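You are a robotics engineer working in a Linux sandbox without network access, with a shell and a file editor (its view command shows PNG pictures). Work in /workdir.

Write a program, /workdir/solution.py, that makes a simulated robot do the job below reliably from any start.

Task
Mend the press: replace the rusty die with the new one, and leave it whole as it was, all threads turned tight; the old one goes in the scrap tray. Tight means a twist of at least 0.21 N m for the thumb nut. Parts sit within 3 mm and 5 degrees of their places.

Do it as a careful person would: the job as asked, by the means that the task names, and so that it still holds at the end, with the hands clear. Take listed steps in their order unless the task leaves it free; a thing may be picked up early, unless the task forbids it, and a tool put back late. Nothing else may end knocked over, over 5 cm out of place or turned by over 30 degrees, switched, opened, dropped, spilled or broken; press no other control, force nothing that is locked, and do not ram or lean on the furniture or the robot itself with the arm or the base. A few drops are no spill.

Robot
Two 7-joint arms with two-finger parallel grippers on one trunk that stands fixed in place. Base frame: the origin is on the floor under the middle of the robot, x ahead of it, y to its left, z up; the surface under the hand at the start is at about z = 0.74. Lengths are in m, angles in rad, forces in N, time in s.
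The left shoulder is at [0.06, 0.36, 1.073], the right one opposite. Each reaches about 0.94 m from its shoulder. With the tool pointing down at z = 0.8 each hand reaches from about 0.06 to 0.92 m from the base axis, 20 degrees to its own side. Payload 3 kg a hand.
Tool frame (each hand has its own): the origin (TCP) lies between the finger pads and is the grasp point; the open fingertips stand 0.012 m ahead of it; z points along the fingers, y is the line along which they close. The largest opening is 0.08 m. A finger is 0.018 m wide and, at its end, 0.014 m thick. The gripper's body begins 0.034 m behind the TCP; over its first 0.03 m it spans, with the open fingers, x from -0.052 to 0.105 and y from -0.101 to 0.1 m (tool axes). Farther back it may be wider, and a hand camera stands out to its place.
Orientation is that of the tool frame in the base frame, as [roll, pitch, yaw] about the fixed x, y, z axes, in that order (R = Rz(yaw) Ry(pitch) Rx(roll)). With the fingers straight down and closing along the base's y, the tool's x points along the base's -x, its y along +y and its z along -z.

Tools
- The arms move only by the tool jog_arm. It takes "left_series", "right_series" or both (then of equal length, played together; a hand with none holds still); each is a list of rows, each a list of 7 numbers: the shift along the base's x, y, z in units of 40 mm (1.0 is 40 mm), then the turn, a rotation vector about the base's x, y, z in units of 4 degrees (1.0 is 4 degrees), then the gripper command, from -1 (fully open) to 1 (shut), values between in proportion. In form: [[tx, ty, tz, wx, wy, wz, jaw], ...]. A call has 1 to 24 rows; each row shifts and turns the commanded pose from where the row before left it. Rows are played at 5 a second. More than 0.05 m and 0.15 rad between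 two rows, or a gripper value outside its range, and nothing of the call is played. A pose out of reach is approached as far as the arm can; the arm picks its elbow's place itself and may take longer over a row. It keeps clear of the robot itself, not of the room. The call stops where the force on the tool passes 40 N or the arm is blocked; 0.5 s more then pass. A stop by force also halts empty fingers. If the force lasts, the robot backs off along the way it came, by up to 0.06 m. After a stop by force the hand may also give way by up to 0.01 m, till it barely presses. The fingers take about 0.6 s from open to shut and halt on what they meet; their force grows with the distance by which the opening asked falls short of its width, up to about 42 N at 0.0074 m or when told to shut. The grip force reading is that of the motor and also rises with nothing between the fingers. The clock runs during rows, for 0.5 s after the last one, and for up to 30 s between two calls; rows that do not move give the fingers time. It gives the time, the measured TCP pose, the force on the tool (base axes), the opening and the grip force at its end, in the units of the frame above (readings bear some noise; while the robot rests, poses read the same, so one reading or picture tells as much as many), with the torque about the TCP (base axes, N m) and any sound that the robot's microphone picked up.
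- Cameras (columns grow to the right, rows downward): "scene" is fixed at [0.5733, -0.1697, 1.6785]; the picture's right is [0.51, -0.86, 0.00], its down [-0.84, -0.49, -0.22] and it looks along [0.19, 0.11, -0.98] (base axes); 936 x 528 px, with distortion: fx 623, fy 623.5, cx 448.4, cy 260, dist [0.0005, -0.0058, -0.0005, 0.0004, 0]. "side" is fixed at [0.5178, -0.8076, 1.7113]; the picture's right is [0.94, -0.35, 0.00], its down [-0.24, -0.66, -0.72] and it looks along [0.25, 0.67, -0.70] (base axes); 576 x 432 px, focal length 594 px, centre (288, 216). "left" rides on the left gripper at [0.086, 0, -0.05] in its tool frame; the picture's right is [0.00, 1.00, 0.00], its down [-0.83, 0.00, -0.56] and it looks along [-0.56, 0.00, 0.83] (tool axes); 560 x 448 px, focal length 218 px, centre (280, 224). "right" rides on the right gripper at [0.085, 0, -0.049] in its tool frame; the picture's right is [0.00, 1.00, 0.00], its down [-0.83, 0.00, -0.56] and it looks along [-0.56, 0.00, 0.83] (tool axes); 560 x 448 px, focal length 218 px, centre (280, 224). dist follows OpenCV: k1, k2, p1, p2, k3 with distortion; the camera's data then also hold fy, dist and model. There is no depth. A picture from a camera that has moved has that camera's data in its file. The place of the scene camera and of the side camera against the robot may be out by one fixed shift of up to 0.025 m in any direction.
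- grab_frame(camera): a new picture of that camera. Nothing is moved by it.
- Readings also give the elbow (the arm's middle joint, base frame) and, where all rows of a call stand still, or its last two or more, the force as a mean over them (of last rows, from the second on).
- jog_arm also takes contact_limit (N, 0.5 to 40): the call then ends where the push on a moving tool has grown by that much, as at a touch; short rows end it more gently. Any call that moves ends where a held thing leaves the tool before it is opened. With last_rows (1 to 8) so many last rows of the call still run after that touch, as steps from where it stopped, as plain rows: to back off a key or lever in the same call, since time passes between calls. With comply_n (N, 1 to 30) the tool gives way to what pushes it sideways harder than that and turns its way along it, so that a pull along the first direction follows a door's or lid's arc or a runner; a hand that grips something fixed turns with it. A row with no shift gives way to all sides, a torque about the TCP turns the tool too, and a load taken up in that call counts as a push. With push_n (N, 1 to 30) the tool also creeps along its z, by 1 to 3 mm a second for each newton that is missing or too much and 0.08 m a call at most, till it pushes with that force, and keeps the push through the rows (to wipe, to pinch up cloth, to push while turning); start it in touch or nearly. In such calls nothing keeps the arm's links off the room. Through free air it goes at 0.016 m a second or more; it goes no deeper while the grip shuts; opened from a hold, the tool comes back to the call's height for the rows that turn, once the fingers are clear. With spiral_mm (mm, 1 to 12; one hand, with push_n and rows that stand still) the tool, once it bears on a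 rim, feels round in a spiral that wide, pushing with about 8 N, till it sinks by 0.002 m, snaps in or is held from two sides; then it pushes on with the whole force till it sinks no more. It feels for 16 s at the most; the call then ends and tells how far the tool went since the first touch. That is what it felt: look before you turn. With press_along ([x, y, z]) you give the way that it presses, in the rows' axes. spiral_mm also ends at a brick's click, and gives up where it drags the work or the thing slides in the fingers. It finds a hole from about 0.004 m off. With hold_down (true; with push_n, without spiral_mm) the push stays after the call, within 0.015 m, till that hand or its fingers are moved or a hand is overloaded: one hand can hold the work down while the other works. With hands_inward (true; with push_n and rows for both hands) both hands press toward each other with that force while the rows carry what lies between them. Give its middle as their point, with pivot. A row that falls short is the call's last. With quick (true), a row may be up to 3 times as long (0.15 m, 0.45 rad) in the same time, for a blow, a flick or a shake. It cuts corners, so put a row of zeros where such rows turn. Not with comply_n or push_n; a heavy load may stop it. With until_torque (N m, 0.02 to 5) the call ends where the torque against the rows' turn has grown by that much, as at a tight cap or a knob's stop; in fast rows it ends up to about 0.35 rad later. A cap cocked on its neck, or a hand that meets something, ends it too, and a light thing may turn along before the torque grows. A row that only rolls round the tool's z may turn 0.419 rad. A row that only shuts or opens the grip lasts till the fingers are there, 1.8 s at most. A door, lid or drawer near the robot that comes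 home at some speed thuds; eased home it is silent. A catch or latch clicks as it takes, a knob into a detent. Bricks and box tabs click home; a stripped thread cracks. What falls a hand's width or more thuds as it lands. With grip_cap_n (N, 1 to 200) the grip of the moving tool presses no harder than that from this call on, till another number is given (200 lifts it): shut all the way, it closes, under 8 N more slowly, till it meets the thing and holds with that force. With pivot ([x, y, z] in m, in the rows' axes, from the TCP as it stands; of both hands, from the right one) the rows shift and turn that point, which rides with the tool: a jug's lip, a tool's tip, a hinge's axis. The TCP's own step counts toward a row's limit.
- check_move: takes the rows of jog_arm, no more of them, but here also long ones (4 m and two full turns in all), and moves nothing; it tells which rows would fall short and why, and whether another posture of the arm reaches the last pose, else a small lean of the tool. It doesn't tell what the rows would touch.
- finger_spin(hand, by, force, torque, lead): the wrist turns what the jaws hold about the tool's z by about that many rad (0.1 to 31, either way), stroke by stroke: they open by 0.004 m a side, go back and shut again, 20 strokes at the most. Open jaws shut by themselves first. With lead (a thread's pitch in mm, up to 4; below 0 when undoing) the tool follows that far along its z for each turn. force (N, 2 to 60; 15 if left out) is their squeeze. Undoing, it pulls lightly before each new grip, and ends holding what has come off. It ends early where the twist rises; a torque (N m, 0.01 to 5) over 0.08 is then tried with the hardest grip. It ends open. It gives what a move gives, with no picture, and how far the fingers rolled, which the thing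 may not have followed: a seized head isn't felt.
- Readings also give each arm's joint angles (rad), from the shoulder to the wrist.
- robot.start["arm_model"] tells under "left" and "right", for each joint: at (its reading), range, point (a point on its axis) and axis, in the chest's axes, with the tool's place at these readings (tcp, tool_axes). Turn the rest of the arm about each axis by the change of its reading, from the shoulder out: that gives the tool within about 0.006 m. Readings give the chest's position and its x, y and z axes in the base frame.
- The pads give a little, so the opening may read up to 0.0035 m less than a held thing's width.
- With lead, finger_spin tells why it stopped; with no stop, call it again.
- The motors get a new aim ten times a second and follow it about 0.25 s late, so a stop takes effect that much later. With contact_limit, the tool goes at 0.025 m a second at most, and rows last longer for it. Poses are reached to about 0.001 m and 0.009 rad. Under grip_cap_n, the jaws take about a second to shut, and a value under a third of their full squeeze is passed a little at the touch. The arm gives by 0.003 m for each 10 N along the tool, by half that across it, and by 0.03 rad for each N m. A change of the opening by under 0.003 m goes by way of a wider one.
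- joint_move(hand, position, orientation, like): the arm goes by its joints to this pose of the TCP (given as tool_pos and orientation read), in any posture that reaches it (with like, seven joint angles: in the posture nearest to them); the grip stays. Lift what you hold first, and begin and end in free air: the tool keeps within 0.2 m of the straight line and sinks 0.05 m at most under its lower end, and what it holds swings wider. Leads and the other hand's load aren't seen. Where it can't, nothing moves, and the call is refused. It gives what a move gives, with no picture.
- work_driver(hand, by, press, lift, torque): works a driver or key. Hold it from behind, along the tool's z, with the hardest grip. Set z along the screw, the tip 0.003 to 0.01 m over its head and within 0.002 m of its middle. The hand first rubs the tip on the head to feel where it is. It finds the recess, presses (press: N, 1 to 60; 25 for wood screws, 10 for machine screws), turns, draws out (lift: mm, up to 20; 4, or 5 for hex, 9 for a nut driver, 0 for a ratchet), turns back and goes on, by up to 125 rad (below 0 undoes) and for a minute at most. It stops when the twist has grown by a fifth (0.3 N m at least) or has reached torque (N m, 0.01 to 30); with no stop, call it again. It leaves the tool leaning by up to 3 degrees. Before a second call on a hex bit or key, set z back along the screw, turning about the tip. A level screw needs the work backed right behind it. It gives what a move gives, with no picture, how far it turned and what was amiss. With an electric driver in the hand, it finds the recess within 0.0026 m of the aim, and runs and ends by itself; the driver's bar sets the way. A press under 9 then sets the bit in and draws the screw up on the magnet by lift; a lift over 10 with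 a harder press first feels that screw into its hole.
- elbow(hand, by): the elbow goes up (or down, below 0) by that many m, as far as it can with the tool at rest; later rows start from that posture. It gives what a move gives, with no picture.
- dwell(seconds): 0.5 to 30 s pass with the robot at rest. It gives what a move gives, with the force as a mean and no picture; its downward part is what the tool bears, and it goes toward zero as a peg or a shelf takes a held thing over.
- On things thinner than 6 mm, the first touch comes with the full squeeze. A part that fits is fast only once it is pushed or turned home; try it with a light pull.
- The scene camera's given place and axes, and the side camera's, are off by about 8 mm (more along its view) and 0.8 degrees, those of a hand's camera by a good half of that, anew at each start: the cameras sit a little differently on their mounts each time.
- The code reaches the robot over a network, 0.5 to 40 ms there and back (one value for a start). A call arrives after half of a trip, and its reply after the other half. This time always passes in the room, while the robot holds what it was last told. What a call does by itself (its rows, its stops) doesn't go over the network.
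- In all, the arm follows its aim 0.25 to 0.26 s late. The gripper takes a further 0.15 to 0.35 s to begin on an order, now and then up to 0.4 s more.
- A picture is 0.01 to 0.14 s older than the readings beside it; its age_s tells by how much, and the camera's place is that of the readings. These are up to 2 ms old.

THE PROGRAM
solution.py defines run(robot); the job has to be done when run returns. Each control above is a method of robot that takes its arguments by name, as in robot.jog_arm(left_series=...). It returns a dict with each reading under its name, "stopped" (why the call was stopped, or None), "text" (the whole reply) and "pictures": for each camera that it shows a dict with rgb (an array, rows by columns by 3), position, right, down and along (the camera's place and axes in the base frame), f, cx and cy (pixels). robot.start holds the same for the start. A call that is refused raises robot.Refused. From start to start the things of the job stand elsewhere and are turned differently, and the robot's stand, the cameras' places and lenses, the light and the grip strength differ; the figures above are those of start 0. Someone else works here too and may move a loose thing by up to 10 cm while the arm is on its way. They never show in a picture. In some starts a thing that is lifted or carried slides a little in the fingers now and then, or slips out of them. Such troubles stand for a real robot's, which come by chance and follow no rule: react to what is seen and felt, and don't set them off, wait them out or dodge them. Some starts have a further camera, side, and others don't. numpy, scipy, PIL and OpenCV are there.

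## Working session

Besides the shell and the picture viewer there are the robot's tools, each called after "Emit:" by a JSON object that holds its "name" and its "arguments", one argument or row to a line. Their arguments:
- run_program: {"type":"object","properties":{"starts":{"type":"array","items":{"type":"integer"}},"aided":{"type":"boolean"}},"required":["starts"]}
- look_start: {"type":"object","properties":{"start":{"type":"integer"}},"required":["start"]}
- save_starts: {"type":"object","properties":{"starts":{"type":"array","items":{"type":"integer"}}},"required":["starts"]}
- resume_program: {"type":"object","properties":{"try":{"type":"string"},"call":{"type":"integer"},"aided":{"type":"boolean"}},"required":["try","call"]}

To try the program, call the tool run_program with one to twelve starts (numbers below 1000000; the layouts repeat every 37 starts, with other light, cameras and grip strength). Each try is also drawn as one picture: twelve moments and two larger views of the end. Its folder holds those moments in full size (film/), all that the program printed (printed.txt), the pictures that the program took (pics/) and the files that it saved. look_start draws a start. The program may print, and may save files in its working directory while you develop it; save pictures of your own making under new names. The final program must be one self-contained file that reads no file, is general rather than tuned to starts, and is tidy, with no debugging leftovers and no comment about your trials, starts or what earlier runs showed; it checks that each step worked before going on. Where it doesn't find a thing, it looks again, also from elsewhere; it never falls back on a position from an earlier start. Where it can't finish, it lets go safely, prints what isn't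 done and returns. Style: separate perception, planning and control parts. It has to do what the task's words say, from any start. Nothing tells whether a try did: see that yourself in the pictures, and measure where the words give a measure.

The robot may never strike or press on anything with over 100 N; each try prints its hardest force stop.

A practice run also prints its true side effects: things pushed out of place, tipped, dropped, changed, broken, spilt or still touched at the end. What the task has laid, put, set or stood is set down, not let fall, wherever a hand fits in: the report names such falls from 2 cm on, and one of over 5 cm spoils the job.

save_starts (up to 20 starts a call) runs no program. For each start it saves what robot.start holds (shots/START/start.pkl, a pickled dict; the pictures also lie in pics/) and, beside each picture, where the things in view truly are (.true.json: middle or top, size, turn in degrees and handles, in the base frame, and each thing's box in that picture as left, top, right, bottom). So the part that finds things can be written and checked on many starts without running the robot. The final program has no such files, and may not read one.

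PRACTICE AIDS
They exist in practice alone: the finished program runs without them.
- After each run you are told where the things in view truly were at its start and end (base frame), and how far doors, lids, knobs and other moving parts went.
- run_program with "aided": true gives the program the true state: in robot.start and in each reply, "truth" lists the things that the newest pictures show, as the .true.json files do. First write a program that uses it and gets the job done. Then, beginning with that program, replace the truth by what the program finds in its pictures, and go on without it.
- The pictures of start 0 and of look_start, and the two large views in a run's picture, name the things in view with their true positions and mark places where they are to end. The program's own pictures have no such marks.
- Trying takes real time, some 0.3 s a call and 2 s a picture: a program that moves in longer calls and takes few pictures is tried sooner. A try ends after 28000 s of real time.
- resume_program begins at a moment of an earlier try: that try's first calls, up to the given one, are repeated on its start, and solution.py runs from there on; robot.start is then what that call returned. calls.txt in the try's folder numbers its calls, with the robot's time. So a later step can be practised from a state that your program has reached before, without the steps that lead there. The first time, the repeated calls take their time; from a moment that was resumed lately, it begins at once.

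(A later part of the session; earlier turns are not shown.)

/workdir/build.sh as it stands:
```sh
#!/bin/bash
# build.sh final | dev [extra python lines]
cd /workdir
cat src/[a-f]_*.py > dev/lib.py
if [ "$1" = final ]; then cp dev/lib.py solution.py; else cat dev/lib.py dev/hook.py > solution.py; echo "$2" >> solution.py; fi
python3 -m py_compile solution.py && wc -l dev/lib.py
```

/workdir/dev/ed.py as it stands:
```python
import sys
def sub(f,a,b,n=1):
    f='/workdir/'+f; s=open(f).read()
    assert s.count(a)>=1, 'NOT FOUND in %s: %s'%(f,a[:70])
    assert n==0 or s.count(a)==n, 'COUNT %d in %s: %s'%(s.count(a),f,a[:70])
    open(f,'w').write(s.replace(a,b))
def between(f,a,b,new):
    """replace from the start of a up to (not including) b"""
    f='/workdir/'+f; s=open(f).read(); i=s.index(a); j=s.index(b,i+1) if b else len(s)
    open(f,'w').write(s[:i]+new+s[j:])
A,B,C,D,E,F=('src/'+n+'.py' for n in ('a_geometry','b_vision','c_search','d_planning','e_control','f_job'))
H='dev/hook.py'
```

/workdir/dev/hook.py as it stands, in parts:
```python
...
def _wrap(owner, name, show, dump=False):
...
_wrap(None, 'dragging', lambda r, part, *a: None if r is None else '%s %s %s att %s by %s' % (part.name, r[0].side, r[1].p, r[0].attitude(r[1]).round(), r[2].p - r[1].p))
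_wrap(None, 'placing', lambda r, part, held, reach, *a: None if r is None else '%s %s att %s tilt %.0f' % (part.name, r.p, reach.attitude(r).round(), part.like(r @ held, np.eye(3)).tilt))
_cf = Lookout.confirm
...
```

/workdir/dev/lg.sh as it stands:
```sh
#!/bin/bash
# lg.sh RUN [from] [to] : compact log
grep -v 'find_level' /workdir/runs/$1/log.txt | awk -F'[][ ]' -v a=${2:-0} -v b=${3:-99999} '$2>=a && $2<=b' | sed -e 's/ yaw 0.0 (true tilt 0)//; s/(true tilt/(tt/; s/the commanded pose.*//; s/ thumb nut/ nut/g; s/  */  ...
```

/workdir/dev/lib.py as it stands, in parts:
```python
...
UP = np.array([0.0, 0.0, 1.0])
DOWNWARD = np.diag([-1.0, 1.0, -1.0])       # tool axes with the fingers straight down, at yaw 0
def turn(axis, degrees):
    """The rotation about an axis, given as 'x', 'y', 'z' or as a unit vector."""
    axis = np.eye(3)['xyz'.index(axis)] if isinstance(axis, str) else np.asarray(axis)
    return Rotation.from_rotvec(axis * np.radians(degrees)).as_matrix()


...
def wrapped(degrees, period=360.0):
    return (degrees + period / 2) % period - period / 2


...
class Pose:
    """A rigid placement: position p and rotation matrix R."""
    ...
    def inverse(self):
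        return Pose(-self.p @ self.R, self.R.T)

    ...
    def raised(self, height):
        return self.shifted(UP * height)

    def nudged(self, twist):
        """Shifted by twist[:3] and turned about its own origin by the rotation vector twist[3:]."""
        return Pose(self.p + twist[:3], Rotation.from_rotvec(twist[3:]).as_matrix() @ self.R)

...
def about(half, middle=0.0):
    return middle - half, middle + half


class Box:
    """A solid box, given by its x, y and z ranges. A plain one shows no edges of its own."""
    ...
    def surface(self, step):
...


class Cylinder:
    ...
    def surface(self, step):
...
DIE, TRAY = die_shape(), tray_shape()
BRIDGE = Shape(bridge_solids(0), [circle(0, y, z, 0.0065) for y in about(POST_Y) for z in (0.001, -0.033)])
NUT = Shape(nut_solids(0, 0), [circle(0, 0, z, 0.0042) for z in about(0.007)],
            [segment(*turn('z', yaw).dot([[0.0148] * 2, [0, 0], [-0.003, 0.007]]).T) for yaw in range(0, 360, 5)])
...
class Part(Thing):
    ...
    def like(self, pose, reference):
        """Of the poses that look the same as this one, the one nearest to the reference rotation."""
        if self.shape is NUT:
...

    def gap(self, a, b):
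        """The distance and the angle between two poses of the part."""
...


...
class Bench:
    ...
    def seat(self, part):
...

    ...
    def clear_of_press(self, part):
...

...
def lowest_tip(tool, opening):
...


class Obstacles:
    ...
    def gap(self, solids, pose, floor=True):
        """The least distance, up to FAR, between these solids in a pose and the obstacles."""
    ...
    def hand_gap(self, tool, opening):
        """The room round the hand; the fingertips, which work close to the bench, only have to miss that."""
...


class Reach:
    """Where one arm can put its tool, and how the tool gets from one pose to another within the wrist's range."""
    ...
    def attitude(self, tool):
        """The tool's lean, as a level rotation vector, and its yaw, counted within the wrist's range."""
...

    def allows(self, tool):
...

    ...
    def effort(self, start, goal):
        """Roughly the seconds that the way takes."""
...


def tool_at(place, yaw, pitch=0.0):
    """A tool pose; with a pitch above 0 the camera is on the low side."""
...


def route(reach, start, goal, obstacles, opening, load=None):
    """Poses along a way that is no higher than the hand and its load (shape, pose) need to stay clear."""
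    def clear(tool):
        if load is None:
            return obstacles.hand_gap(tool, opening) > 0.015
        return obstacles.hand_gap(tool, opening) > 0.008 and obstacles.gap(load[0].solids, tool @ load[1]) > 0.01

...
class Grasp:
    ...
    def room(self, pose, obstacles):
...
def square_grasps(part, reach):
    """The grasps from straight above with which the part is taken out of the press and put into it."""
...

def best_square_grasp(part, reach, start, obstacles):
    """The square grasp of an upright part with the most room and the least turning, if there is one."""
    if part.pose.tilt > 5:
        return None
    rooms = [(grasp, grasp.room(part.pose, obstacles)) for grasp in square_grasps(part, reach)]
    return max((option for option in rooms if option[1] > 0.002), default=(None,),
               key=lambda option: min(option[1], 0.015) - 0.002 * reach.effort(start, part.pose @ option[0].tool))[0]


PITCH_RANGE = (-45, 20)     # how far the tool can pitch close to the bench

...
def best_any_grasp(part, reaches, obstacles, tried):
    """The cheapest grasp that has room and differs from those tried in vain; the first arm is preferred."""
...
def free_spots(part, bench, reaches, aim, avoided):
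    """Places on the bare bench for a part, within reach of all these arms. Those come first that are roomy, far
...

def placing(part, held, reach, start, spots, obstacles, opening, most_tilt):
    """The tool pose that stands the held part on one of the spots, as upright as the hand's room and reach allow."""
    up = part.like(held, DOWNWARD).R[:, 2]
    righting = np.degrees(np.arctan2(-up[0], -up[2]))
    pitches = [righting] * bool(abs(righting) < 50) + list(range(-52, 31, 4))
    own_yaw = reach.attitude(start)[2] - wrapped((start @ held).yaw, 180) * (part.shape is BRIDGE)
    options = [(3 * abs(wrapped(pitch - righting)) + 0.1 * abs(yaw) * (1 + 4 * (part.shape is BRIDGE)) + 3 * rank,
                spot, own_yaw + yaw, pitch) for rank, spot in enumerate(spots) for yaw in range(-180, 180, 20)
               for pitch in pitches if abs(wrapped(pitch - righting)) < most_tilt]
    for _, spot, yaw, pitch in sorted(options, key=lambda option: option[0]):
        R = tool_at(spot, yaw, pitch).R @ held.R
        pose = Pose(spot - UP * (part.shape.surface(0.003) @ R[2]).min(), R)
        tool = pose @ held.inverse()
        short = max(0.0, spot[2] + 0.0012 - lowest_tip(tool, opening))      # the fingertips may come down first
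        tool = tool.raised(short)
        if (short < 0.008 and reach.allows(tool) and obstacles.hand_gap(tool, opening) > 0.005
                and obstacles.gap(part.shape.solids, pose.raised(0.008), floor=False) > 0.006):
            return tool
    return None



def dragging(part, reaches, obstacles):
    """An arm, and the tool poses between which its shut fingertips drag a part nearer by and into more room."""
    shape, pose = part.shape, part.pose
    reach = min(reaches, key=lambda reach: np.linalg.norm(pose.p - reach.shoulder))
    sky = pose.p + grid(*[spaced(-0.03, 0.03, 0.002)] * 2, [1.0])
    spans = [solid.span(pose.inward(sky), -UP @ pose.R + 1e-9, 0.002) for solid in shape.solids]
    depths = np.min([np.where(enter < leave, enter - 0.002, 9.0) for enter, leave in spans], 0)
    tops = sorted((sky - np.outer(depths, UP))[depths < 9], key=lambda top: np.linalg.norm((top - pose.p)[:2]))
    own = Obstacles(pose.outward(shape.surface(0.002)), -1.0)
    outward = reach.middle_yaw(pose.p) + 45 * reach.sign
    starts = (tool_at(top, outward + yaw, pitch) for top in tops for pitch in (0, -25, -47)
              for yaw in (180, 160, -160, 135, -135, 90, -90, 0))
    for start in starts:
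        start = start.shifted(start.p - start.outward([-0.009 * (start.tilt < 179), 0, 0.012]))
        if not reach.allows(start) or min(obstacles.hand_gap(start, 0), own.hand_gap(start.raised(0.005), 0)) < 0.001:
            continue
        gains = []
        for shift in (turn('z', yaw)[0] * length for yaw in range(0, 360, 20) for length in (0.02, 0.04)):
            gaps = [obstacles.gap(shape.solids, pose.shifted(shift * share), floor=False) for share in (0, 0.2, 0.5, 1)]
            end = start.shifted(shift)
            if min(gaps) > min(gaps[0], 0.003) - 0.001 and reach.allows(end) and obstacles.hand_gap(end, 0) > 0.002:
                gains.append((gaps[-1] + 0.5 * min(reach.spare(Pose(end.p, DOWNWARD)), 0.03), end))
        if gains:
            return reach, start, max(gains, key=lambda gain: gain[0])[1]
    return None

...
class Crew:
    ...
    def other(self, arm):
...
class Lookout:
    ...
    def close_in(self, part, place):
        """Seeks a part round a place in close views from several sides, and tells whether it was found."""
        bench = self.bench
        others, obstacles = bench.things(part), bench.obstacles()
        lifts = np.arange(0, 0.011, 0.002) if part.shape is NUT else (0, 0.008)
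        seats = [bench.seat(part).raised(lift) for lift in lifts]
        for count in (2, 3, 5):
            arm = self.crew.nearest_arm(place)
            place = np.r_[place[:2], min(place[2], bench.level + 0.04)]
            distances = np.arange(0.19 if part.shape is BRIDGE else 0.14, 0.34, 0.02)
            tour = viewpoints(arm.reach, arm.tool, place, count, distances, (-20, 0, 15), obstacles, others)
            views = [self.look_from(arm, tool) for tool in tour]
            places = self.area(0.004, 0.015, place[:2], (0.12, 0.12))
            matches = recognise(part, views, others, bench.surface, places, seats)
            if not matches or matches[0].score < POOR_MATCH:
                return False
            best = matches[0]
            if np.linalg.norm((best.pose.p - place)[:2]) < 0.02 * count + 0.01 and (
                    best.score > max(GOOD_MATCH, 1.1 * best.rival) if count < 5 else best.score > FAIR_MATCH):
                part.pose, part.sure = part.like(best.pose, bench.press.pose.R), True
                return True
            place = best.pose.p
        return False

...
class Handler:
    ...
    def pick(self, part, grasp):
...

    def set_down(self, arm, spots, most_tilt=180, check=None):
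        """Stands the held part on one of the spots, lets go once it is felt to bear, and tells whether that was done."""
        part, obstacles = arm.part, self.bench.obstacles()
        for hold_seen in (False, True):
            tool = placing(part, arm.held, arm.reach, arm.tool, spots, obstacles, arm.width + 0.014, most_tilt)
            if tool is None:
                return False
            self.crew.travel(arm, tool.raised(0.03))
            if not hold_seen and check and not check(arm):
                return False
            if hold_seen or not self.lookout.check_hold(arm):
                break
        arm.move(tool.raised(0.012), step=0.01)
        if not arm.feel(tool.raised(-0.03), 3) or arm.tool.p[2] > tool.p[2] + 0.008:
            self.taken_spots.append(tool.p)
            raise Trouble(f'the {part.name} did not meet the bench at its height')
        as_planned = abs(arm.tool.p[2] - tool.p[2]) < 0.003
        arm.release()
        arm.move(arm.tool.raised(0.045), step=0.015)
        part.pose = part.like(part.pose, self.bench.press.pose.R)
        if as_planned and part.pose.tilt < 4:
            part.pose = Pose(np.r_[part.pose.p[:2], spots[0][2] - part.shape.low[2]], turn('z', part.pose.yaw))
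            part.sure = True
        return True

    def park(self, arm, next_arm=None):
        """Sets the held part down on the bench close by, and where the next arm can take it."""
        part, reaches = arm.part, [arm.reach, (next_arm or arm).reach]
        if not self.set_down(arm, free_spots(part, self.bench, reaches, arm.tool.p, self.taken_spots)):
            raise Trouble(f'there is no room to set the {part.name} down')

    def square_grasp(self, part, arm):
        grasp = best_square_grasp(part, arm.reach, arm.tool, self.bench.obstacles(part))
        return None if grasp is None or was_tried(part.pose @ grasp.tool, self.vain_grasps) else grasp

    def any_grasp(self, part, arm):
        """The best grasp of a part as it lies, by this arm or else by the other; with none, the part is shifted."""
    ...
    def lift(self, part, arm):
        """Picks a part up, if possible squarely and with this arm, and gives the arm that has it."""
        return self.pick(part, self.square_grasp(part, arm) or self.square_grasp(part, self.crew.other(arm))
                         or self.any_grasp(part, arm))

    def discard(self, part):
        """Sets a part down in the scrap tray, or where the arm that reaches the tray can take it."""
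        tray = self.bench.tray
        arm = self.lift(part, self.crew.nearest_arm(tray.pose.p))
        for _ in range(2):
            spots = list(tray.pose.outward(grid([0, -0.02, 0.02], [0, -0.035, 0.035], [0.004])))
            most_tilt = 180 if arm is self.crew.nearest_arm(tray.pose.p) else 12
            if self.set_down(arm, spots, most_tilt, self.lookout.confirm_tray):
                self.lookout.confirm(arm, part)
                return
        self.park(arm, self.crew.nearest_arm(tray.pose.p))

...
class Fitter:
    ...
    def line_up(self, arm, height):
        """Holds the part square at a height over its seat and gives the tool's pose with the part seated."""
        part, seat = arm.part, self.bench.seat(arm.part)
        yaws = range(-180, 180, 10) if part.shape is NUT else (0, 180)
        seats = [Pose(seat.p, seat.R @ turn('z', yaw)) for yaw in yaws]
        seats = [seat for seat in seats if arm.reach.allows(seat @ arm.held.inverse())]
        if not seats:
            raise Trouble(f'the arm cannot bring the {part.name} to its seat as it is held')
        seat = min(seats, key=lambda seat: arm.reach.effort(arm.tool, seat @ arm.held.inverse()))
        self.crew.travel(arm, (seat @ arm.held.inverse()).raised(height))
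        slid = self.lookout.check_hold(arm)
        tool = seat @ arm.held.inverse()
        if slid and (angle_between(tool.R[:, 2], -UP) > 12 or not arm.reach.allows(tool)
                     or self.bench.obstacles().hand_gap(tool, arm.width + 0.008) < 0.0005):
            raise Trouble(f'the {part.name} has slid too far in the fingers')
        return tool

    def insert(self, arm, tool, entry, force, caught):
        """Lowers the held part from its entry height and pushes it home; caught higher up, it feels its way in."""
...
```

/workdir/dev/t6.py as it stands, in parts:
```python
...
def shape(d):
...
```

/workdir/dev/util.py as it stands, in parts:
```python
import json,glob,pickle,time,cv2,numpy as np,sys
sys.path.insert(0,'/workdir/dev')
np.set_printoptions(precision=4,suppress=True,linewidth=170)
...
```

```bash
cd /workdir && echo "--- 77" && dev/lg.sh 029_start77 160 230 | cut -c1-140 | head -40; grep -h 'tray\|block' runs/029_start77/log.txt | grep find_level | cut -c1-140 | head
```

```text
--- 77
[161 319s] confirm rusty die 0.60 gap 0.8 mm 0.2 deg [0.6766 -0.0984 0.7535] yaw 0.2 tilt 0.0 ERR [0.6 0.6 0.5] yaw 0.2 (tt 0)
[165 325s] placing None 
[165 325s] placing None 
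[165 325s] placing rusty die [0.678 -0.1046 0.7657] att [0. -0. 90.] tilt 0 
[167 327s] find_held rusty die 0.57 d [0. 0.8 -0.1] ang 0.0 [0.679 -0.1002 0.784 ] yaw -0.1 tilt 0.2 ERR [0. 0.8 -0. ] yaw -0.1 (tt 0) 
[173 333s] confirm rusty die 0.60 gap 0.5 mm 0.2 deg [0.6769 -0.1002 0.7535] yaw 0.6 tilt 0.0 ERR [0.9 -0.2 0.5] yaw 0.6 (tt 0)
[179 340s] placing None 
[179 340s] placing None 
[179 340s] placing rusty die [0.678 -0.1039 0.766 ] att [1. 0. 90.] tilt 0 
[181 342s] find_held rusty die 0.56 d [0. 1. -0.6] ang 0.0 [0.6784 -0.0998 0.7844] yaw 0.4 tilt 0.1 ERR [0.4 0.2 0.4] yaw 0.4 (tt 0) (0.8s)
[187 348s] confirm rusty die 0.59 gap 0.4 mm 0.2 deg [0.6771 -0.1004 0.7535] yaw 0.7 tilt 0.0 ERR [0.1 0.6 0.5] yaw -0.3 (tt 0)
[192 355s] placing None 
[192 355s] placing None (0.6s)
[192 355s] placing rusty die [0.6781 -0.1039 0.7654] att [-0. -0. 91.] tilt 0 
[194 356s] find_held rusty die 0.55 d [0. 0.8 -0.1] ang 0.0 [0.6769 -0.0989 0.7838] yaw 0.9 tilt 0.1 ERR [-0.1 0.1 -0.2] yaw -0.1 (tt 0) (0.
[200 363s] confirm rusty die 0.61 gap 0.5 mm 0.1 deg [0.679 -0.1009 0.7535] yaw 0.8 tilt 0.0 ERR [0. 0.1 0.5] yaw -0.2 (tt 0)
[207 371s] placing None 
[207 371s] placing None 
[207 371s] placing rusty die [0.6781 -0.1045 0.7654] att [0. 0. 91.] tilt 0 
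[209 372s] find_held rusty die 0.55 d [0. 0.8 -0.8] ang 0.0 [0.6781 -0.0995 0.7846] yaw 0.6 tilt 0.1 ERR [0.1 0.5 0.6] yaw -0.4 (tt 0) (0.6s
[215 379s] confirm rusty die 0.59 gap 0.3 mm 0.2 deg [0.6777 -0.0997 0.7535] yaw 0.8 tilt 0.0 ERR [0.7 0.3 0.5] yaw -0.2 (tt 0)
[219 384s] placing None 
[219 384s] placing None 
[219 384s] placing rusty die [0.6781 -0.1041 0.7656] att [-0. -0. 91.] tilt 0 
[221 386s] find_held rusty die 0.58 d [0. 0.6 -0.2] ang 0.0 [0.6772 -0.101 0.7829] yaw 0.6 tilt 0.1 ERR [0.2 0. -0.1] yaw -0.4 (tt 0) (0.5s)
[227 393s] confirm rusty die 0.59 gap 0.2 mm 0.3 deg [0.6765 -0.0986 0.7535] yaw 0.9 tilt 0.0 ERR [0.5 0.4 0.5] yaw -0.1 (tt 0)
[27 54s] find_level tray [3, 6, 8, 9] n 915 0.65 [0.8276 0.1547 0.74  ] -0.2 (9.2s)
[27 54s] find_level block [3, 6, 8] n 1465 0.79 [ 0.818  -0.3655  0.74  ] 0.2 (7.6s)
```

```bash
cd /workdir && echo "--- 79" && dev/lg.sh 029_start79 200 420 | grep -v confirm | cut -c1-150 | head -60
```

```text
--- 79
[200 446s] placing left nut [0.7115 -0.3181 0.756 ] att [-12. 21. 29.] tilt 0 
[202 450s] find_held left nut 0.56 d [0. 1. 1.4] ang 4.3 [0.7058 -0.3214 0.7762] yaw -1.1 tilt 4.1 ERR [0.8 0.6 -0.8] yaw 0.0 (tt 3) 
[202 450s] placing left nut [0.7119 -0.319 0.7564] att [-10. 18. 29.] tilt 0 
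[207 456s] ===== take_off ['bridge'] real 642
[214 467s] placing bridge [0.728 -0.4596 0.7768] att [0. 0. 90.] tilt 0 
[216 472s] find_held bridge 0.59 d [0. 0.2 0.2] ang 0.0 [0.7271 -0.4606 0.8066] yaw -0.1 tilt 0.5 ERR [0.1 0.4 0.6] yaw -0.1 (tt 0) 
[220 477s] ===== scrap [] real 669
[226 487s] placing None 
[226 487s] placing None 
[226 487s] placing rusty die [0.698 0.0751 0.7668] att [-0. -0. 90.] tilt 0 
[228 491s] find_held rusty die 0.56 d [0. 0.2 -0.8] ang 0.0 [0.6973 0.0797 0.7869] yaw 0.2 tilt 0.2 ERR [0.3 0.7 0.9] yaw 0.2 (tt 1) 
[229 492s] PRINT Trouble: the rusty die slipped out of the fingers.
[236 506s] recognise rusty die [234, 236] 0.64/0.48 [0.7319 0.0818 0.7536] yaw 1.0 tilt 0.0 ERR [0.9 0.8 0.6] (5.5s)
[244 522s] placing rusty die [0.8268 0.2095 0.7704] att [0. 0. -88.] tilt 0 
[247 524s] find_held rusty die 0.54 d [0. 0.7 0.1] ang 0.0 [0.8285 0.2039 0.7884] yaw 1.6 tilt 0.3 ERR [0.5 -1.1 0.4] yaw -0.4 (tt 0) 
[252 530s] ===== put_back ['new die'] real 716
[256 536s] recognise new die [254, 256] 0.52/0.37 [0.8618 0.0022 0.7536] yaw 1.1 tilt 0.0 ERR [-0.2 0.2 0.6] yaw 0.1 (tt 0) (4.4s)
[256 536s] best_any_grasp new die right w 0.040 att [23. -23. 201.] room 0.0017 spare 0.000 (0.8s)
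[266 562s] placing new die [0.6923 0.0777 0.7702] att [10. -26. 201.] tilt 0 
[268 566s] find_held new die 0.48 d [0. 0.7 8.9] ang 11.4 [0.7016 0.0817 0.7749] yaw 21.5 tilt 11.5 ERR [-3.4 -3.3 -6.1] yaw 1.5 (tt 3) 
[268 566s] placing new die [0.6837 0.0752 0.7756] att [15. -37. 202.] tilt 0 
[279 585s] recognise new die [277, 279] 0.52/0.36 [0.6457 0.0356 0.7536] yaw 21.1 tilt 0.0 ERR [-0.3 -0.4 0.6] yaw 0.1 (tt 0) (4.4s)
[285 596s] recognise new die [281, 283, 285] 0.60/0.39 [0.6464 0.0355 0.7536] yaw 21.0 tilt 0.0 ERR [0.4 -0.5 0.6] (6.1s)
[295 618s] NOTE jog_arm {} stopped in row 10 (right hand): the held thing left the tool; 
[296 623s] PRINT Trouble: the new die slipped out of the fingers.
[302 630s] recognise new die [300, 302] 0.34/0.33 [0.767 -0.0796 0.778 ] yaw -2.0 tilt 81.0 ERR [169. -17.6 25. ] yaw -68.0 (tt 90) (4.5s)
[309 647s] recognise new die [304, 306, 309] 0.24/0.21 [0.7632 -0.058 0.7772] yaw -24.9 tilt 66.0 ERR [165.2 4. 24.2] yaw 89.1 (tt 90) (7.9s)
[318 674s] recognise new die [312, 315, 317] 0.67/0.60 [0.5984 -0.0619 0.7531] yaw 66.3 tilt 90.0 ERR [0.4 0.1 0.1] yaw 0.3 (tt 90) ; 0.56/0.55 [0.766
[322 696s] recognise new die [320, 322] 0.50/0.43 [0.5984 -0.0619 0.7531] yaw 66.0 tilt 90.0 ERR [0.4 0.1 0.1] yaw -0.0 (tt 90) (3.6s)
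[322 696s] best_any_grasp new die left w 0.040 att [-23. 10. -114.] room 0.0155 spare 0.121 
[331 716s] placing new die [0.6911 0.0731 0.7636] att [37. -37. -135.] tilt 13 
[331 716s] STRESS drop new die
[332 721s] PRINT Trouble: the new die slipped out of the fingers.
[338 726s] recognise new die [336, 338] 0.55/0.47 [0.6645 0.0354 0.7531] yaw -62.8 tilt 90.0 ERR [0.5 0.4 0.1] yaw -0.8 (tt 90) (3.8s)
[338 726s] best_any_grasp new die right w 0.040 att [13. 7. 117.] room 0.0168 spare 0.074 
[347 747s] placing new die [0.6907 0.0864 0.7647] att [-34. -39. 139.] tilt 23 
[349 750s] find_held new die 0.59 d [0. -0.8 -0.7] ang 0.0 [0.6997 0.0801 0.7873] yaw -41.4 tilt 22.9 ERR [-0.3 0.1 -0.7] yaw 0.6 (tt 23) 
[358 767s] recognise new die [356, 358] 0.54/0.37 [0.6998 0.0811 0.7536] yaw -39.5 tilt 0.0 ERR [0.8 0.1 0.6] yaw -0.5 (tt 0) (4.0s)
[358 767s] best_any_grasp new die right w 0.040 att [0. 0. -40.] room 0.0260 spare 0.018 
[370 790s] placing new die [0.6983 0.0797 0.7666] att [-0. -0. -39.] tilt 0 
[372 791s] find_held new die 0.59 d [0. 0.2 -0.7] ang 0.8 [0.699 0.0799 0.7849] yaw -39.2 tilt 0.7 ERR [1. -0.1 0.9] yaw -0.2 (tt 0) 
[376 796s] best_any_grasp new die right w 0.040 att [0. 0. -39.] room 0.0260 spare 0.020 
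[382 804s] placing new die [0.6969 0.0809 0.7671] att [0. 0. -39.] tilt 0 
[384 806s] find_held new die 0.64 d [0. 0.2 -0.1] ang 0.0 [0.6985 0.0778 0.785 ] yaw -38.8 tilt 0.1 ERR [0.5 -1.2 0. ] yaw 0.2 (tt 0) 
[388 811s] best_any_grasp new die right w 0.040 att [0. 0. -39.] room 0.0260 spare 0.018 
[399 822s] placing new die [0.6974 0.0804 0.7662] att [0. 0. -38.] tilt 0 
[401 823s] find_held new die 0.62 d [0. 0.6 -0.7] ang 0.0 [0.6968 0.0798 0.7844] yaw -38.3 tilt 0.1 ERR [0.8 -0.2 0.4] yaw 0.7 (tt 0) 
[405 828s] best_any_grasp new die right w 0.040 att [0. 0. -38.] room 0.0260 spare 0.016 
[412 836s] placing new die [0.6979 0.0801 0.7667] att [-0. -0. -39.] tilt 0 
[414 838s] find_held new die 0.60 d [0. 0.3 -0.6] ang 0.8 [0.6977 0.0793 0.784 ] yaw -39.3 tilt 0.8 ERR [0.7 -0.7 -0. ] yaw -0.3 (tt 0) 
[418 843s] PRINT Trouble: the new die does not come to stand upright.
[419 844s] best_any_grasp new die right w 0.040 att [0. 0. -39.] room 0.0260 spare 0.019 
```

```bash
cd /workdir && echo "--- 78" && dev/lg.sh 029_start78 140 215 | cut -c1-200 | head -30; echo "--- 76"; dev/lg.sh 029_start76 130 300 | grep -i 'bridge' | cut -c1-150
```

```text
--- 78
[142 298s] ===== take_off ['bridge'] real 433
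[150 313s] placing bridge [0.6978 0.3405 0.7768] att [0. -0. -90.] tilt 0 
[150 313s] STRESS drop bridge
[151 317s] PRINT Trouble: the bridge slipped out of the fingers.
[157 323s] recognise bridge [155, 157] 0.59/0.42 [0.6868 0.0566 0.7614] yaw -175.9 tilt 101.2 ERR [-0.2 -0.4 0.4] yaw 0.1 (tt 102) (29.9s)
[163 351s] recognise bridge [159, 161, 163] 0.56/0.28 [0.6872 0.0562 0.7613] yaw -176.4 tilt 102.3 ERR [0.2 -0.8 0.3] yaw -0.4 (tt 102) (81.2s)
[163 351s] best_any_grasp bridge left w 0.027 att [2. -25. 4.] room 0.0122 spare 0.168 
[165 377s] confirm bridge 0.64 gap 0.6 mm 0.1 deg [0.6866 0.0565 0.7613] yaw 3.7 tilt 102.3 ERR [-0.4 -0.5 0.3] yaw -0.3 (tt 102)
[171 384s] placing bridge [0.6942 0.343 0.7944] att [33. 40. -40.] tilt 25 
[173 388s] find_held bridge 0.65 d [0. -0.2 0.1] ang 0.2 [0.6993 0.3379 0.805 ] yaw -39.8 tilt 25.6 ERR [0.3 -1.1 2. ] yaw 0.2 (tt 25) 
[181 396s] recognise bridge [179, 181] 0.67/0.18 [0.7102 0.3274 0.7731] yaw -38.0 tilt 0.0 ERR [0.2 -0.6 0.1] yaw -0.0 (tt 0) (30.8s)
[181 396s] ===== scrap [] real 639
[182 396s] NOTE jog_arm {} stops so far: 1, the hardest at 40 N | stopped in row 10 (left hand): the force on the tool passed its limit at 40 N (the readings are from after the stop); 
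[182 412s] PRINT Trouble: the left arm was stopped on its way.
[190 422s] placing rusty die [0.8261 0.3086 0.7702] att [-0. -0. -70.] tilt 0 
[193 427s] find_held rusty die 0.53 d [0. -0.4 -0.6] ang 0.0 [0.8274 0.305 0.7883] yaw 19.7 tilt 0.1 ERR [0.4 -1. 0.3] yaw -0.3 (tt 1) 
[198 432s] confirm rusty die 0.47 gap 0.4 mm 0.6 deg [0.8271 0.3037 0.7576] yaw 20.4 tilt 0.0 ERR [0.1 -0.3 0.6] yaw 0.4 (tt 0)
[198 432s] ===== put_back ['new die'] real 668
[203 441s] recognise new die [201, 203] 0.55/0.41 [0.6751 -0.0638 0.7536] yaw -64.4 tilt 0.0 ERR [-0.9 -0.8 0.6] yaw 0.6 (tt 0) (4.7s)
[206 455s] confirm new die 0.53 gap 0.7 mm 1.0 deg [0.6757 -0.0634 0.7536] yaw -65.4 tilt 0.0 ERR [-0.3 -0.4 0.6] yaw -0.4 (tt 0)
[212 462s] STRESS drop new die
[213 465s] PRINT Trouble: the new die slipped out of the fingers.
--- 76
[134 290s] placing bridge [0.698 0.3302 0.7765] att [0. -0. -90.] tilt 0 
[136 294s] find_held bridge 0.51 d [-0. -0.6 -0.1] ang 0.0 [0.6979 0.3291 0.8015] yaw 0.1 tilt 0.4 ERR [-0.1 0.1 -0.5] yaw 0.1 (tt 1) (0.6s)
[190 391s] ===== put_back ['bridge'] real 551
[192 394s] confirm bridge 0.71 gap 0.3 mm 0.1 deg [0.6981 0.3301 0.7726] yaw 0.3 tilt 0.0 ERR [0.1 0.1 -0.4] yaw 0.3 (tt 0)
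[196 399s] STRESS drop bridge
[197 403s] PRINT Trouble: the bridge slipped out of the fingers.
[203 410s] recognise bridge [201, 203] 0.69/0.20 [0.7006 0.3179 0.7726] yaw 0.4 tilt 0.0 ERR [-0.4 0.9 -0.4] yaw 0.4 (tt 0) (14.9s)
[209 431s] recognise bridge [205, 207, 209] 0.68/0.20 [0.7001 0.3178 0.7726] yaw 0.3 tilt 0.0 ERR [-0.9 0.8 -0.4] yaw 0.3 (tt 0) (42.7s)
[211 452s] confirm bridge 0.72 gap 0.7 mm 0.0 deg [0.7004 0.3172 0.7726] yaw 0.4 tilt 0.0 ERR [-0.6 0.2 -0.4] yaw 0.4 (tt 0)
[218 464s] find_held bridge 0.54 d [0.5 -0.4 1.1] ang 0.0 [0.7661 0.0353 0.8653] yaw -179.8 tilt 0.5 ERR [0.1 -1.7 -1.7] yaw 0.2 (tt 1) 
[224 474s] confirm bridge 0.59 gap 1.2 mm 0.1 deg [0.7684 0.0363 0.8066] yaw 0.1 tilt 0.0 ERR [0.4 1.3 -0.4] yaw 0.1 (tt 0)
```

```bash
cd /workdir && awk -F'[][ ]' '$2>=174 && $2<=188' runs/029_start78/moves.txt | cut -c1-230; grep -n '^18[0-3]' runs/029_start78/calls.txt | cut -c1-300; ls runs/029_start78/film runs/029_start78/state*; ls runs/029_start78/v01[78]*
```

```text
[174 389.0] jog_arm l 2  [0.6929, 0.3439, 0.8067] [0.2, 0.1, -2.8] [0.0, 0.06, -0.01] 0.0278 39.3 q 0.2 1.3 -0.1 0.8 -0.3 1.9 -0.5 
[175 390.4] jog_arm l 11 {'contact_limit': 3} [0.6932, 0.3439, 0.7965] [0.5, 0.8, -4.2] [-0.02, 0.04, 0.01] 0.0278 39.1 q 0.2 1.3 -0.1 0.8 -0.3 1.9 -0.5 stopped in row 5 (left hand): the force on the tool changed by as much as was
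[176 391.3] jog_arm l 1  [0.6932, 0.3436, 0.7967] [1.1, 0.2, 0.0] [0.02, -0.01, 0.01] 0.0416 0.1 q 0.2 1.3 -0.1 0.8 -0.3 1.9 -0.5 
[177 392.6] jog_arm l 4  [0.6916, 0.3442, 0.8418] [-0.1, 0.2, -0.5] [0.02, 0.02, 0.04] 0.0416 0.1 q 0.2 1.2 -0.1 0.9 -0.3 1.9 -0.5 
[178 394.5] jog_arm l 6  [0.7085, 0.3279, 0.886] [0.3, -0.4, -0.6] [-0.01, -0.01, -0.03] 0.0799 0.1 q 0.1 0.7 -0.0 1.6 -0.2 1.2 -0.6 
[180 396.3] jog_arm l 6  [0.6557, 0.3672, 0.8743] [0.3, 0.1, 0.7] [-0.02, 0.01, 0.01] 0.0799 0.1 q -0.2 0.4 0.2 2.2 0.2 0.4 -0.8 
[182 412.3] jog_arm l 12  [0.7494, 0.0891, 0.8369] [0.0, -0.1, -0.3] [0.0, 0.01, -0.01] 0.0378 0.0 q 0.2 0.9 0.2 1.4 -0.2 0.9 -1.0 stops so far: 1, the hardest at 40 N | stopped in row 10 (left hand): the force on the tool passed 
[183 413.8] jog_arm l 5  [0.7497, 0.0905, 0.8759] [0.0, 0.4, -1.0] [-0.02, 0.03, -0.02] 0.0378 0.1 q 0.2 0.8 0.2 1.4 -0.2 0.9 -1.0 stops so far: 1, the hardest at 40 N
[184 415.1] jog_arm l 4  [0.7669, 0.0386, 0.827] [0.0, -0.1, -0.2] [0.01, -0.01, 0.0] 0.0378 0.0 q 0.3 1.1 0.2 1.0 -0.2 1.1 -1.1 stops so far: 1, the hardest at 40 N
[185 416.1] jog_arm l 2  [0.767, 0.0401, 0.8071] [-0.3, 0.5, 0.3] [0.02, 0.01, -0.03] 0.0378 0.1 q 0.3 1.1 0.2 1.0 -0.2 1.0 -1.1 stops so far: 1, the hardest at 40 N
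[186 416.8] jog_arm l 1  [0.7674, 0.0398, 0.8053] [-0.3, 0.2, 0.3] [-0.02, -0.05, -0.02] 0.0378 0.1 q 0.3 1.1 0.2 1.0 -0.2 1.0 -1.1 stops so far: 1, the hardest at 40 N
[187 418.7] jog_arm l 7 {'contact_limit': 5} [0.7682, 0.0394, 0.777] [1.1, 0.0, -0.2] [0.01, -0.02, -0.02] 0.0378 0.0 q 0.3 1.2 0.2 1.0 -0.2 1.0 -1.1 stops so far: 1, the hardest at 40 N
[188 419.4] jog_arm l 1  [0.7672, 0.0404, 0.7771] [0.2, 0.3, 0.3] [0.03, 0.03, 0.0] 0.0378 0.1 q 0.3 1.2 0.2 1.0 -0.2 1.0 -1.1 stops so far: 1, the hardest at 40 N
180:180 396.3 s jog_arm
181:181 396.3 s grab_frame
182:182 412.3 s jog_arm
183:183 413.8 s jog_arm
runs/029_start78/state0000.pkl
runs/029_start78/state0026.pkl
runs/029_start78/state0088.pkl
runs/029_start78/state0142.pkl
runs/029_start78/state0181.pkl
runs/029_start78/state0198.pkl
runs/029_start78/state0239.pkl
runs/029_start78/state0255.pkl
runs/029_start78/state0323.pkl

runs/029_start78/film:
00_0s.png
01_24s.png
02_53s.png
03_107s.png
04_140s.png
05_177s.png
06_244s.png
07_304s.png
08_412s.png
09_513s.png
10_634s.png
11_772s.png
runs/029_start78/v0173.pkl
runs/029_start78/v0179.pkl
runs/029_start78/v0181.pkl
```

```bash
cd /workdir && cat > /tmp/e5.py <<'EOF'
import sys; sys.path.insert(0,'/workdir/dev')
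from ed import *
sub(D,'''    def clear(tool):
        if load is None:
            return obstacles.hand_gap(tool, opening) > 0.015
''','''    jaw_space = [Box(about(0.009), about(opening / 2), (-0.034, 0.012))]

    def clear(tool):
        if load is None:
            return obstacles.hand_gap(tool, opening) > 0.015 and obstacles.gap(jaw_space, tool) > 0.015
''')
between(D,'def best_square_grasp(','PITCH_RANGE =','''def best_square_grasp(part, pose, reach, start, bench):
    """The square grasp of a part upright in this pose with the most room and the least turning, if there is one.
    The bridge is only taken so that it can go back the same way round."""
    if pose.tilt > 5:
        return None
    obstacles = bench.obstacles(part)
    rooms = [(grasp, grasp.room(pose, obstacles)) for grasp in square_grasps(part, reach)
             if part is not bench.bridge or reach.allows(bench.seat(part) @ grasp.tool)]
    return max((option for option in rooms if option[1] > 0.002), default=(None,),
               key=lambda option: min(option[1], 0.015) - 0.002 * reach.effort(start, pose @ option[0].tool))[0]


''')
between(D,'def placing(','def dragging(','''def placings(part, held, reach, start, spots, obstacles, opening, most_tilt):
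    """The tool poses that stand the held part on one of the spots, those first that leave it most upright."""
    up = part.like(held, DOWNWARD).R[:, 2]
    righting = np.degrees(np.arctan2(-up[0], -up[2]))
    pitches = [righting] * bool(abs(righting) < 50) + list(range(-52, 31, 4))
    own_yaw = reach.attitude(start)[2] - wrapped((start @ held).yaw, 180) * (part.shape is BRIDGE)
    options = [(3 * abs(wrapped(pitch - righting)) + 0.1 * abs(yaw) * (1 + 4 * (part.shape is BRIDGE)) + 3 * rank,
                spot, own_yaw + yaw, pitch) for rank, spot in enumerate(spots) for yaw in range(-180, 180, 20)
               for pitch in pitches if abs(wrapped(pitch - righting)) < most_tilt]
    for _, spot, yaw, pitch in sorted(options, key=lambda option: option[0]):
        R = tool_at(spot, yaw, pitch).R @ held.R
        pose = Pose(spot - UP * (part.shape.surface(0.003) @ R[2]).min(), R)
        tool = pose @ held.inverse()
        short = max(0.0, spot[2] + 0.0012 - lowest_tip(tool, opening))      # the fingertips may come down first
        tool = tool.raised(short)
        if (short < 0.008 and reach.allows(tool) and obstacles.hand_gap(tool, opening) > 0.005
                and obstacles.gap(part.shape.solids, pose.raised(0.008), floor=False) > 0.006):
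            yield tool


def standing(part, pose, level):
    """The pose in which a part that is let go nearly upright comes to stand."""
    return Pose(np.r_[pose.p[:2], level - part.shape.low[2]], turn('z', pose.yaw))


def best_placing(part, held, tools, next_reach, bench):
    """The first of these tool poses after which the next arm has a square grasp of the part, else just the first."""
    first = next(tools, None)
    if first is None or next_reach is None or (first @ held).tilt > 40:
        return first
    for tool in itertools.chain([first], itertools.islice(tools, 150)):
        pose = standing(part, tool @ held, bench.level)
        if (tool @ held).tilt < (first @ held).tilt + 10 and all(
                best_square_grasp(part, pose.nudged([0, 0, 0, 0, 0, askew]), next_reach, tool, bench)
                for askew in ((0,) if part.shape is NUT else (-0.12, 0.12))):
            return tool
    return first


''')
sub(F,'''    def set_down(self, arm, spots, most_tilt=180, check=None):''','''    def set_down(self, arm, spots, most_tilt=180, next_reach=None, check=None):''')
sub(F,'''            tool = placing(part, arm.held, arm.reach, arm.tool, spots, obstacles, arm.width + 0.014, most_tilt)
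''','''            tools = placings(part, arm.held, arm.reach, arm.tool, spots, obstacles, arm.width + 0.014, most_tilt)
            tool = best_placing(part, arm.held, tools, next_reach, self.bench)
''')
sub(F,'''        part.pose = part.like(part.pose, self.bench.press.pose.R)
        if as_planned and part.pose.tilt < 4:
            part.pose = Pose(np.r_[part.pose.p[:2], spots[0][2] - part.shape.low[2]], turn('z', part.pose.yaw))
            part.sure = True
''','''        if as_planned and part.pose.tilt < 4:
            part.pose, part.sure = standing(part, part.pose, spots[0][2]), True
''')
sub(F,'''        if not self.set_down(arm, free_spots(part, self.bench, reaches, arm.tool.p, self.taken_spots)):
''','''        spots = free_spots(part, self.bench, reaches, arm.tool.p, self.taken_spots)
        if not self.set_down(arm, spots, next_reach=reaches[1]):
''')
sub(F,"best_square_grasp(part, arm.reach, arm.tool, self.bench.obstacles(part))","best_square_grasp(part, part.pose, arm.reach, arm.tool, self.bench)")
sub(F,'''        """Picks a part up, if possible squarely and with this arm, and gives the arm that has it."""
        return self.pick(part, self.square_grasp(part, arm) or self.square_grasp(part, self.crew.other(arm))
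                         or self.any_grasp(part, arm))
''','''        """Picks a part up, if possible with this arm, and gives the arm that has it."""
        grasp = self.square_grasp(part, arm)
        if grasp is None and self.bench.clear_of_press(part):
            grasp = best_any_grasp(part, [arm.reach], self.bench.obstacles(part), self.vain_grasps)
        return self.pick(part, grasp or self.square_grasp(part, self.crew.other(arm)) or self.any_grasp(part, arm))
''')
sub(F,"if self.set_down(arm, spots, most_tilt, self.lookout.confirm_tray):","if self.set_down(arm, spots, most_tilt, check=self.lookout.confirm_tray):")
sub(F,"yaws = range(-180, 180, 10) if part.shape is NUT else (0, 180)","yaws = {NUT: range(-180, 180, 10), DIE: (0, 180), BRIDGE: (0,)}[part.shape]")
sub(F,"part.pose, part.sure = part.like(best.pose, bench.press.pose.R), True","part.pose, part.sure = part.like(best.pose, (part.pose or bench.press.pose).R), True")
sub(H,"_wrap(None, 'placing', lambda r, part, held, reach, *a: None if r is None else '%s %s att %s tilt %.0f' % (part.name, r.p, reach.attitude(r).round(), part.like(r @ held, np.eye(3)).tilt))",
 "_wrap(None, 'best_placing', lambda r, part, held, tools, reach, *a: None if r is None else '%s %s att %s tilt %.0f yaw %.0f' % (part.name, r.p, Reach('left').attitude(r).round(), (r @ held).tilt, (r @ held).yaw))")
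EOF
python3 /tmp/e5.py && ./build.sh final && grep -n 'part.like\|\.like(' src/*.py | cut -c1-170
```

```text
2038 dev/lib.py
src/a_geometry.py:332:        turned = Rotation.from_matrix(self.like(a, b.R).R @ b.R.T)
src/c_search.py:251:    found = part.like(tool.inverse() @ best.pose, held.R)
src/d_planning.py:250:            up = square.T @ part.like(part.pose, square @ DOWNWARD).R[:, 2]
src/d_planning.py:300:    up = part.like(held, DOWNWARD).R[:, 2]
src/f_job.py:161:                part.pose, part.sure = part.like(best.pose, (part.pose or bench.press.pose).R), True
src/f_job.py:174:            part.pose = part.like(pose, part.pose.R)
```

```bash
cd /workdir && ls runs/029_start77/state* runs/029_start79/state* | tr '\n' ' '; ./build.sh dev "RESUME='$(ls /workdir/runs/029_start77/state*.pkl | tail -1)'; STAGES=[4,5,6]"
```

```text
runs/029_start77/state0000.pkl runs/029_start77/state0027.pkl runs/029_start77/state0083.pkl runs/029_start77/state0134.pkl runs/029_start77/state0147.pkl runs/029_start79/state0000.pkl runs/029_start79/state0027.pkl runs/029_start79/state0084.pkl runs/029_start79/state0207.pkl runs/029_start79/state0220.pkl runs/029_start79/state0252.pkl runs/029_start79/state0930.pkl runs/029_start79/state0950.pkl runs/029_start79/state1023.pkl 2038 dev/lib.py
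```

Emit:
{"name": "resume_program", "arguments": {
  "try": "029_start77",
  "call": 147,
  "aided": true
}}

```text
start 77: the program ran to its end; ended at 410 s after 64 calls; force stops 0; side effects: none; picture: runs/030_start77/film.png
truly, at the start (base frame, m): new die middle [0.726, -0.265, 0.753], turned -34.0 degrees; punch bridge middle [0.768, -0.115, 0.807], turned -90.0 degrees; thumb nut middle [0.768, -0.057, 0.815], turned -90.0 degrees; thumb nut middle [0.768, -0.173, 0.815], turned -90.0 degrees; rusty die middle [0.768, -0.115, 0.765], turned -90.0 degrees; former scrap top [0.828, 0.155, 0.744], turned -90.0 degrees; kitting block middle [0.818, -0.365, 0.749], turned -90.0 degrees
truly, at the end (base frame, m): new die middle [0.768, -0.115, 0.765], turned 90.0 degrees; punch bridge middle [0.768, -0.115, 0.807], turned -90.0 degrees; thumb nut middle [0.697, 0.07, 0.747], turned -17.0 degrees; thumb nut middle [0.776, -0.253, 0.747], turned -32.0 degrees; rusty die middle [0.828, 0.154, 0.757], turned -129.0 degrees; former scrap top [0.828, 0.155, 0.744], turned -90.0 degrees; kitting block middle [0.818, -0.365, 0.749], turned -90.0 degrees
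Done: the new die is in, both nuts are tight, and the rusty die is in the scrap tray.
```

```bash
cd /workdir && dev/lg.sh 030_start77 | cut -c1-150; ./build.sh dev "RESUME='/workdir/runs/029_start79/state0252.pkl'; STAGES=[5,6]"
```

```text
[0 302s] ===== scrap [] real 0
[6 311s] best_placing None 
[6 311s] best_placing None 
[6 311s] best_placing rusty die [0.6754 -0.1032 0.7666] att [-0. 0. 50.] tilt 0 yaw -40 
[8 314s] find_held rusty die 0.53 d [0. 1.4 -0.5] ang 0.0 [0.679 -0.0989 0.7851] yaw -39.8 tilt 0.2 ERR [1. 1.1 0.1] yaw 0.2 (tt 2) 
[15 328s] confirm rusty die 0.58 gap 0.4 mm 0.2 deg [0.6763 -0.0987 0.7535] yaw -39.5 tilt 0.0 ERR [0.3 0.3 0.5] yaw 0.5 (tt 0)
[19 333s] best_placing rusty die [0.8257 0.1524 0.7703] att [-0. 0. 50.] tilt 0 yaw -40 
[22 337s] find_held rusty die 0.55 d [0. -1.6 -0.6] ang 0.0 [0.83 0.1543 0.7887] yaw -39.7 tilt 0.2 ERR [-0. -0.7 0.7] yaw 0.3 (tt 0) 
[27 342s] confirm rusty die 0.51 gap 0.4 mm 0.2 deg [0.8284 0.154 0.7575] yaw -39.0 tilt 0.0 ERR [0.4 -0. 0.5] yaw -0.0 (tt 0)
[27 342s] ===== put_back ['new die'] real 22
[32 351s] recognise new die [30, 32] 0.52/0.33 [0.723 -0.2715 0.7535] yaw 40.2 tilt 0.0 ERR [-0. -0.5 0.5] yaw 0.2 (tt 0) (6.3s)
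[34 359s] confirm new die 0.56 gap 0.5 mm 0.1 deg [0.723 -0.271 0.7535] yaw 40.2 tilt 0.0 ERR [0. 0. 0.5] yaw 0.2 (tt 0)
[41 371s] find_held new die 0.63 d [-1.2 0.7 -1.9] ang 0.0 [0.7665 -0.115 0.8379] yaw -179.9 tilt 0.4 ERR [0.5 -1. 1.9] yaw 0.1 (tt 0) 
[48 383s] confirm new die 0.61 gap 0.3 mm 0.3 deg [0.7678 -0.1153 0.7655] yaw 0.4 tilt 0.0 ERR [-0.2 -0.3 0.5] yaw 0.4 (tt 0)
[48 383s] ===== put_back ['bridge'] real 50
[50 386s] confirm bridge 0.71 gap 0.5 mm 0.5 deg [0.7087 -0.4198 0.773 ] yaw -0.4 tilt 0.0 ERR [0.7 0.2 -0. ] yaw -0.4 (tt 0)
[56 396s] find_held bridge 0.55 d [0. 0.7 0. ] ang 0.0 [0.7658 -0.1164 0.8665] yaw -0.1 tilt 0.2 ERR [-0.2 -0.4 -0.5] yaw -0.1 (tt 0) (0.7s)
[63 406s] confirm bridge 0.75 gap 0.5 mm 0.0 deg [0.7677 -0.1158 0.807 ] yaw 0.1 tilt 0.0 ERR [-0.3 -0.8 -0. ] yaw 0.1 (tt 0)
[63 406s] PRINT Done: the new die is in, both nuts are tight, and the rusty die is in the scrap tray.
[64 410s] END real 71
2038 dev/lib.py
```

Emit:
{"name": "resume_program", "arguments": {
  "try": "029_start79",
  "call": 252,
  "aided": true
}}

```text
start 79: the program ran to its end; ended at 699 s after 88 calls; force stops 0; side effects: none; picture: runs/031_start79/film.png
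truly, at the start (base frame, m): new die middle [0.862, 0.002, 0.753], turned 91.0 degrees; punch bridge middle [0.768, -0.065, 0.807], turned -90.0 degrees; thumb nut middle [0.768, -0.007, 0.815], turned -90.0 degrees; thumb nut middle [0.768, -0.123, 0.815], turned -90.0 degrees; rusty die middle [0.768, -0.065, 0.765], turned -90.0 degrees; former scrap top [0.828, 0.205, 0.744], turned -90.0 degrees; kitting block middle [0.818, -0.315, 0.749], turned -90.0 degrees
truly, at the end (base frame, m): new die middle [0.768, -0.065, 0.765], turned 90.0 degrees; punch bridge middle [0.768, -0.066, 0.807], turned -90.0 degrees; thumb nut middle [0.706, -0.322, 0.747], turned -42.0 degrees; thumb nut middle [0.696, -0.23, 0.747], turned -54.0 degrees; rusty die middle [0.827, 0.206, 0.757], turned -88.0 degrees; former scrap top [0.828, 0.205, 0.744], turned -90.0 degrees; kitting block middle [0.818, -0.315, 0.749], turned -90.0 degrees
Trouble: the new die is not where it was.
Trouble: the new die slipped out of the fingers.
Done: the new die is in, both nuts are tight, and the rusty die is in the scrap tray.
```

```bash
cd /workdir && dev/lg.sh 031_start79 | cut -c1-150
```

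```text
[0 530s] ===== put_back ['new die'] real 0
[4 536s] recognise new die [2, 4] 0.52/0.37 [0.8618 0.0022 0.7536] yaw 1.0 tilt 0.0 ERR [-0.2 0.2 0.6] (5.0s)
[4 536s] best_any_grasp new die left w 0.040 att [-12. -35. -183.] room 0.0010 spare 0.006 (0.9s)
[6 544s] confirm new die 0.56 gap 0.3 mm 0.5 deg [0.8617 0.0019 0.7536] yaw 1.5 tilt 0.0 ERR [-0.3 -0.1 0.6] yaw 0.5 (tt 0)
[12 552s] best_placing new die [0.6955 0.0801 0.7684] att [-2. -35. -183.] tilt 0 yaw -3 
[14 555s] find_held new die 0.55 d [0. 0.8 -2.8] ang 0.0 [0.6952 0.0779 0.787 ] yaw -2.5 tilt 0.3 ERR [-0.8 -0.1 0. ] yaw 0.5 (tt 2) 
[14 555s] best_placing new die [0.6971 0.0808 0.766 ] att [-1. -35. -182.] tilt 0 yaw -2 
[23 573s] confirm new die 0.00 gap 2.5 mm 1.8 deg [0.6987 0.0766 0.7536] yaw -4.2 tilt 0.0 ERR [51.7 43.6 0.6] yaw -2.2 (tt 0)
[23 573s] PRINT Trouble: the new die is not where it was.
[29 585s] recognise new die [27, 29] 0.52/0.33 [0.6467 0.0334 0.7536] yaw -1.6 tilt 0.0 ERR [-0.3 0.4 0.6] yaw 0.4 (tt 0) (5.6s)
[35 597s] recognise new die [31, 33, 35] 0.58/0.41 [0.6469 0.0332 0.7536] yaw -1.3 tilt 0.0 ERR [-0.1 0.2 0.6] yaw 0.7 (tt 0) (7.1s)
[38 613s] confirm new die 0.62 gap 0.7 mm 0.2 deg [0.6472 0.034 0.7536] yaw -1.1 tilt 0.0 ERR [0.2 1. 0.6] yaw 0.9 (tt 0)
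[44 620s] PRINT Trouble: the new die slipped out of the fingers.
[51 634s] recognise new die [49, 51] 0.58/0.42 [0.6452 0.0321 0.7536] yaw -2.7 tilt 0.0 ERR [0.2 0.1 0.6] yaw -0.7 (tt 0) (5.8s)
[54 649s] confirm new die 0.60 gap 0.3 mm 0.6 deg [0.6452 0.0318 0.7536] yaw -2.1 tilt 0.0 ERR [0.2 -0.2 0.6] yaw -0.1 (tt 0)
[62 659s] find_held new die 0.60 d [0. 0.5 -1.3] ang 0.0 [0.7668 -0.066 0.835 ] yaw 0.2 tilt 0.2 ERR [-0.2 -0. 2. ] yaw 0.2 (tt 0) 
[70 669s] confirm new die 0.63 gap 1.0 mm 0.3 deg [0.7689 -0.065 0.7656] yaw 0.3 tilt 0.0 ERR [0.9 0. 0.6] yaw 0.3 (tt 0)
[70 669s] ===== put_back ['bridge'] real 87
[72 673s] confirm bridge 0.72 gap 0.4 mm 0.1 deg [0.728 -0.4602 0.7731] yaw 0.1 tilt 0.0 ERR [0. -0.2 0.1] yaw 0.1 (tt 0)
[80 685s] find_held bridge 0.46 d [0. 0.4 4.5] ang 0.0 [0.7685 -0.0663 0.8614] yaw 0.3 tilt 0.5 ERR [0.5 -0.3 1.4] yaw 0.3 (tt 0) (0.6s)
[87 695s] confirm bridge 0.73 gap 1.2 mm 0.0 deg [0.7688 -0.0661 0.8071] yaw 0.1 tilt 0.0 ERR [0.8 -0.1 0.1] yaw 0.1 (tt 0)
[87 695s] PRINT Done: the new die is in, both nuts are tight, and the rusty die is in the scrap tray.
[88 699s] END real 106
```

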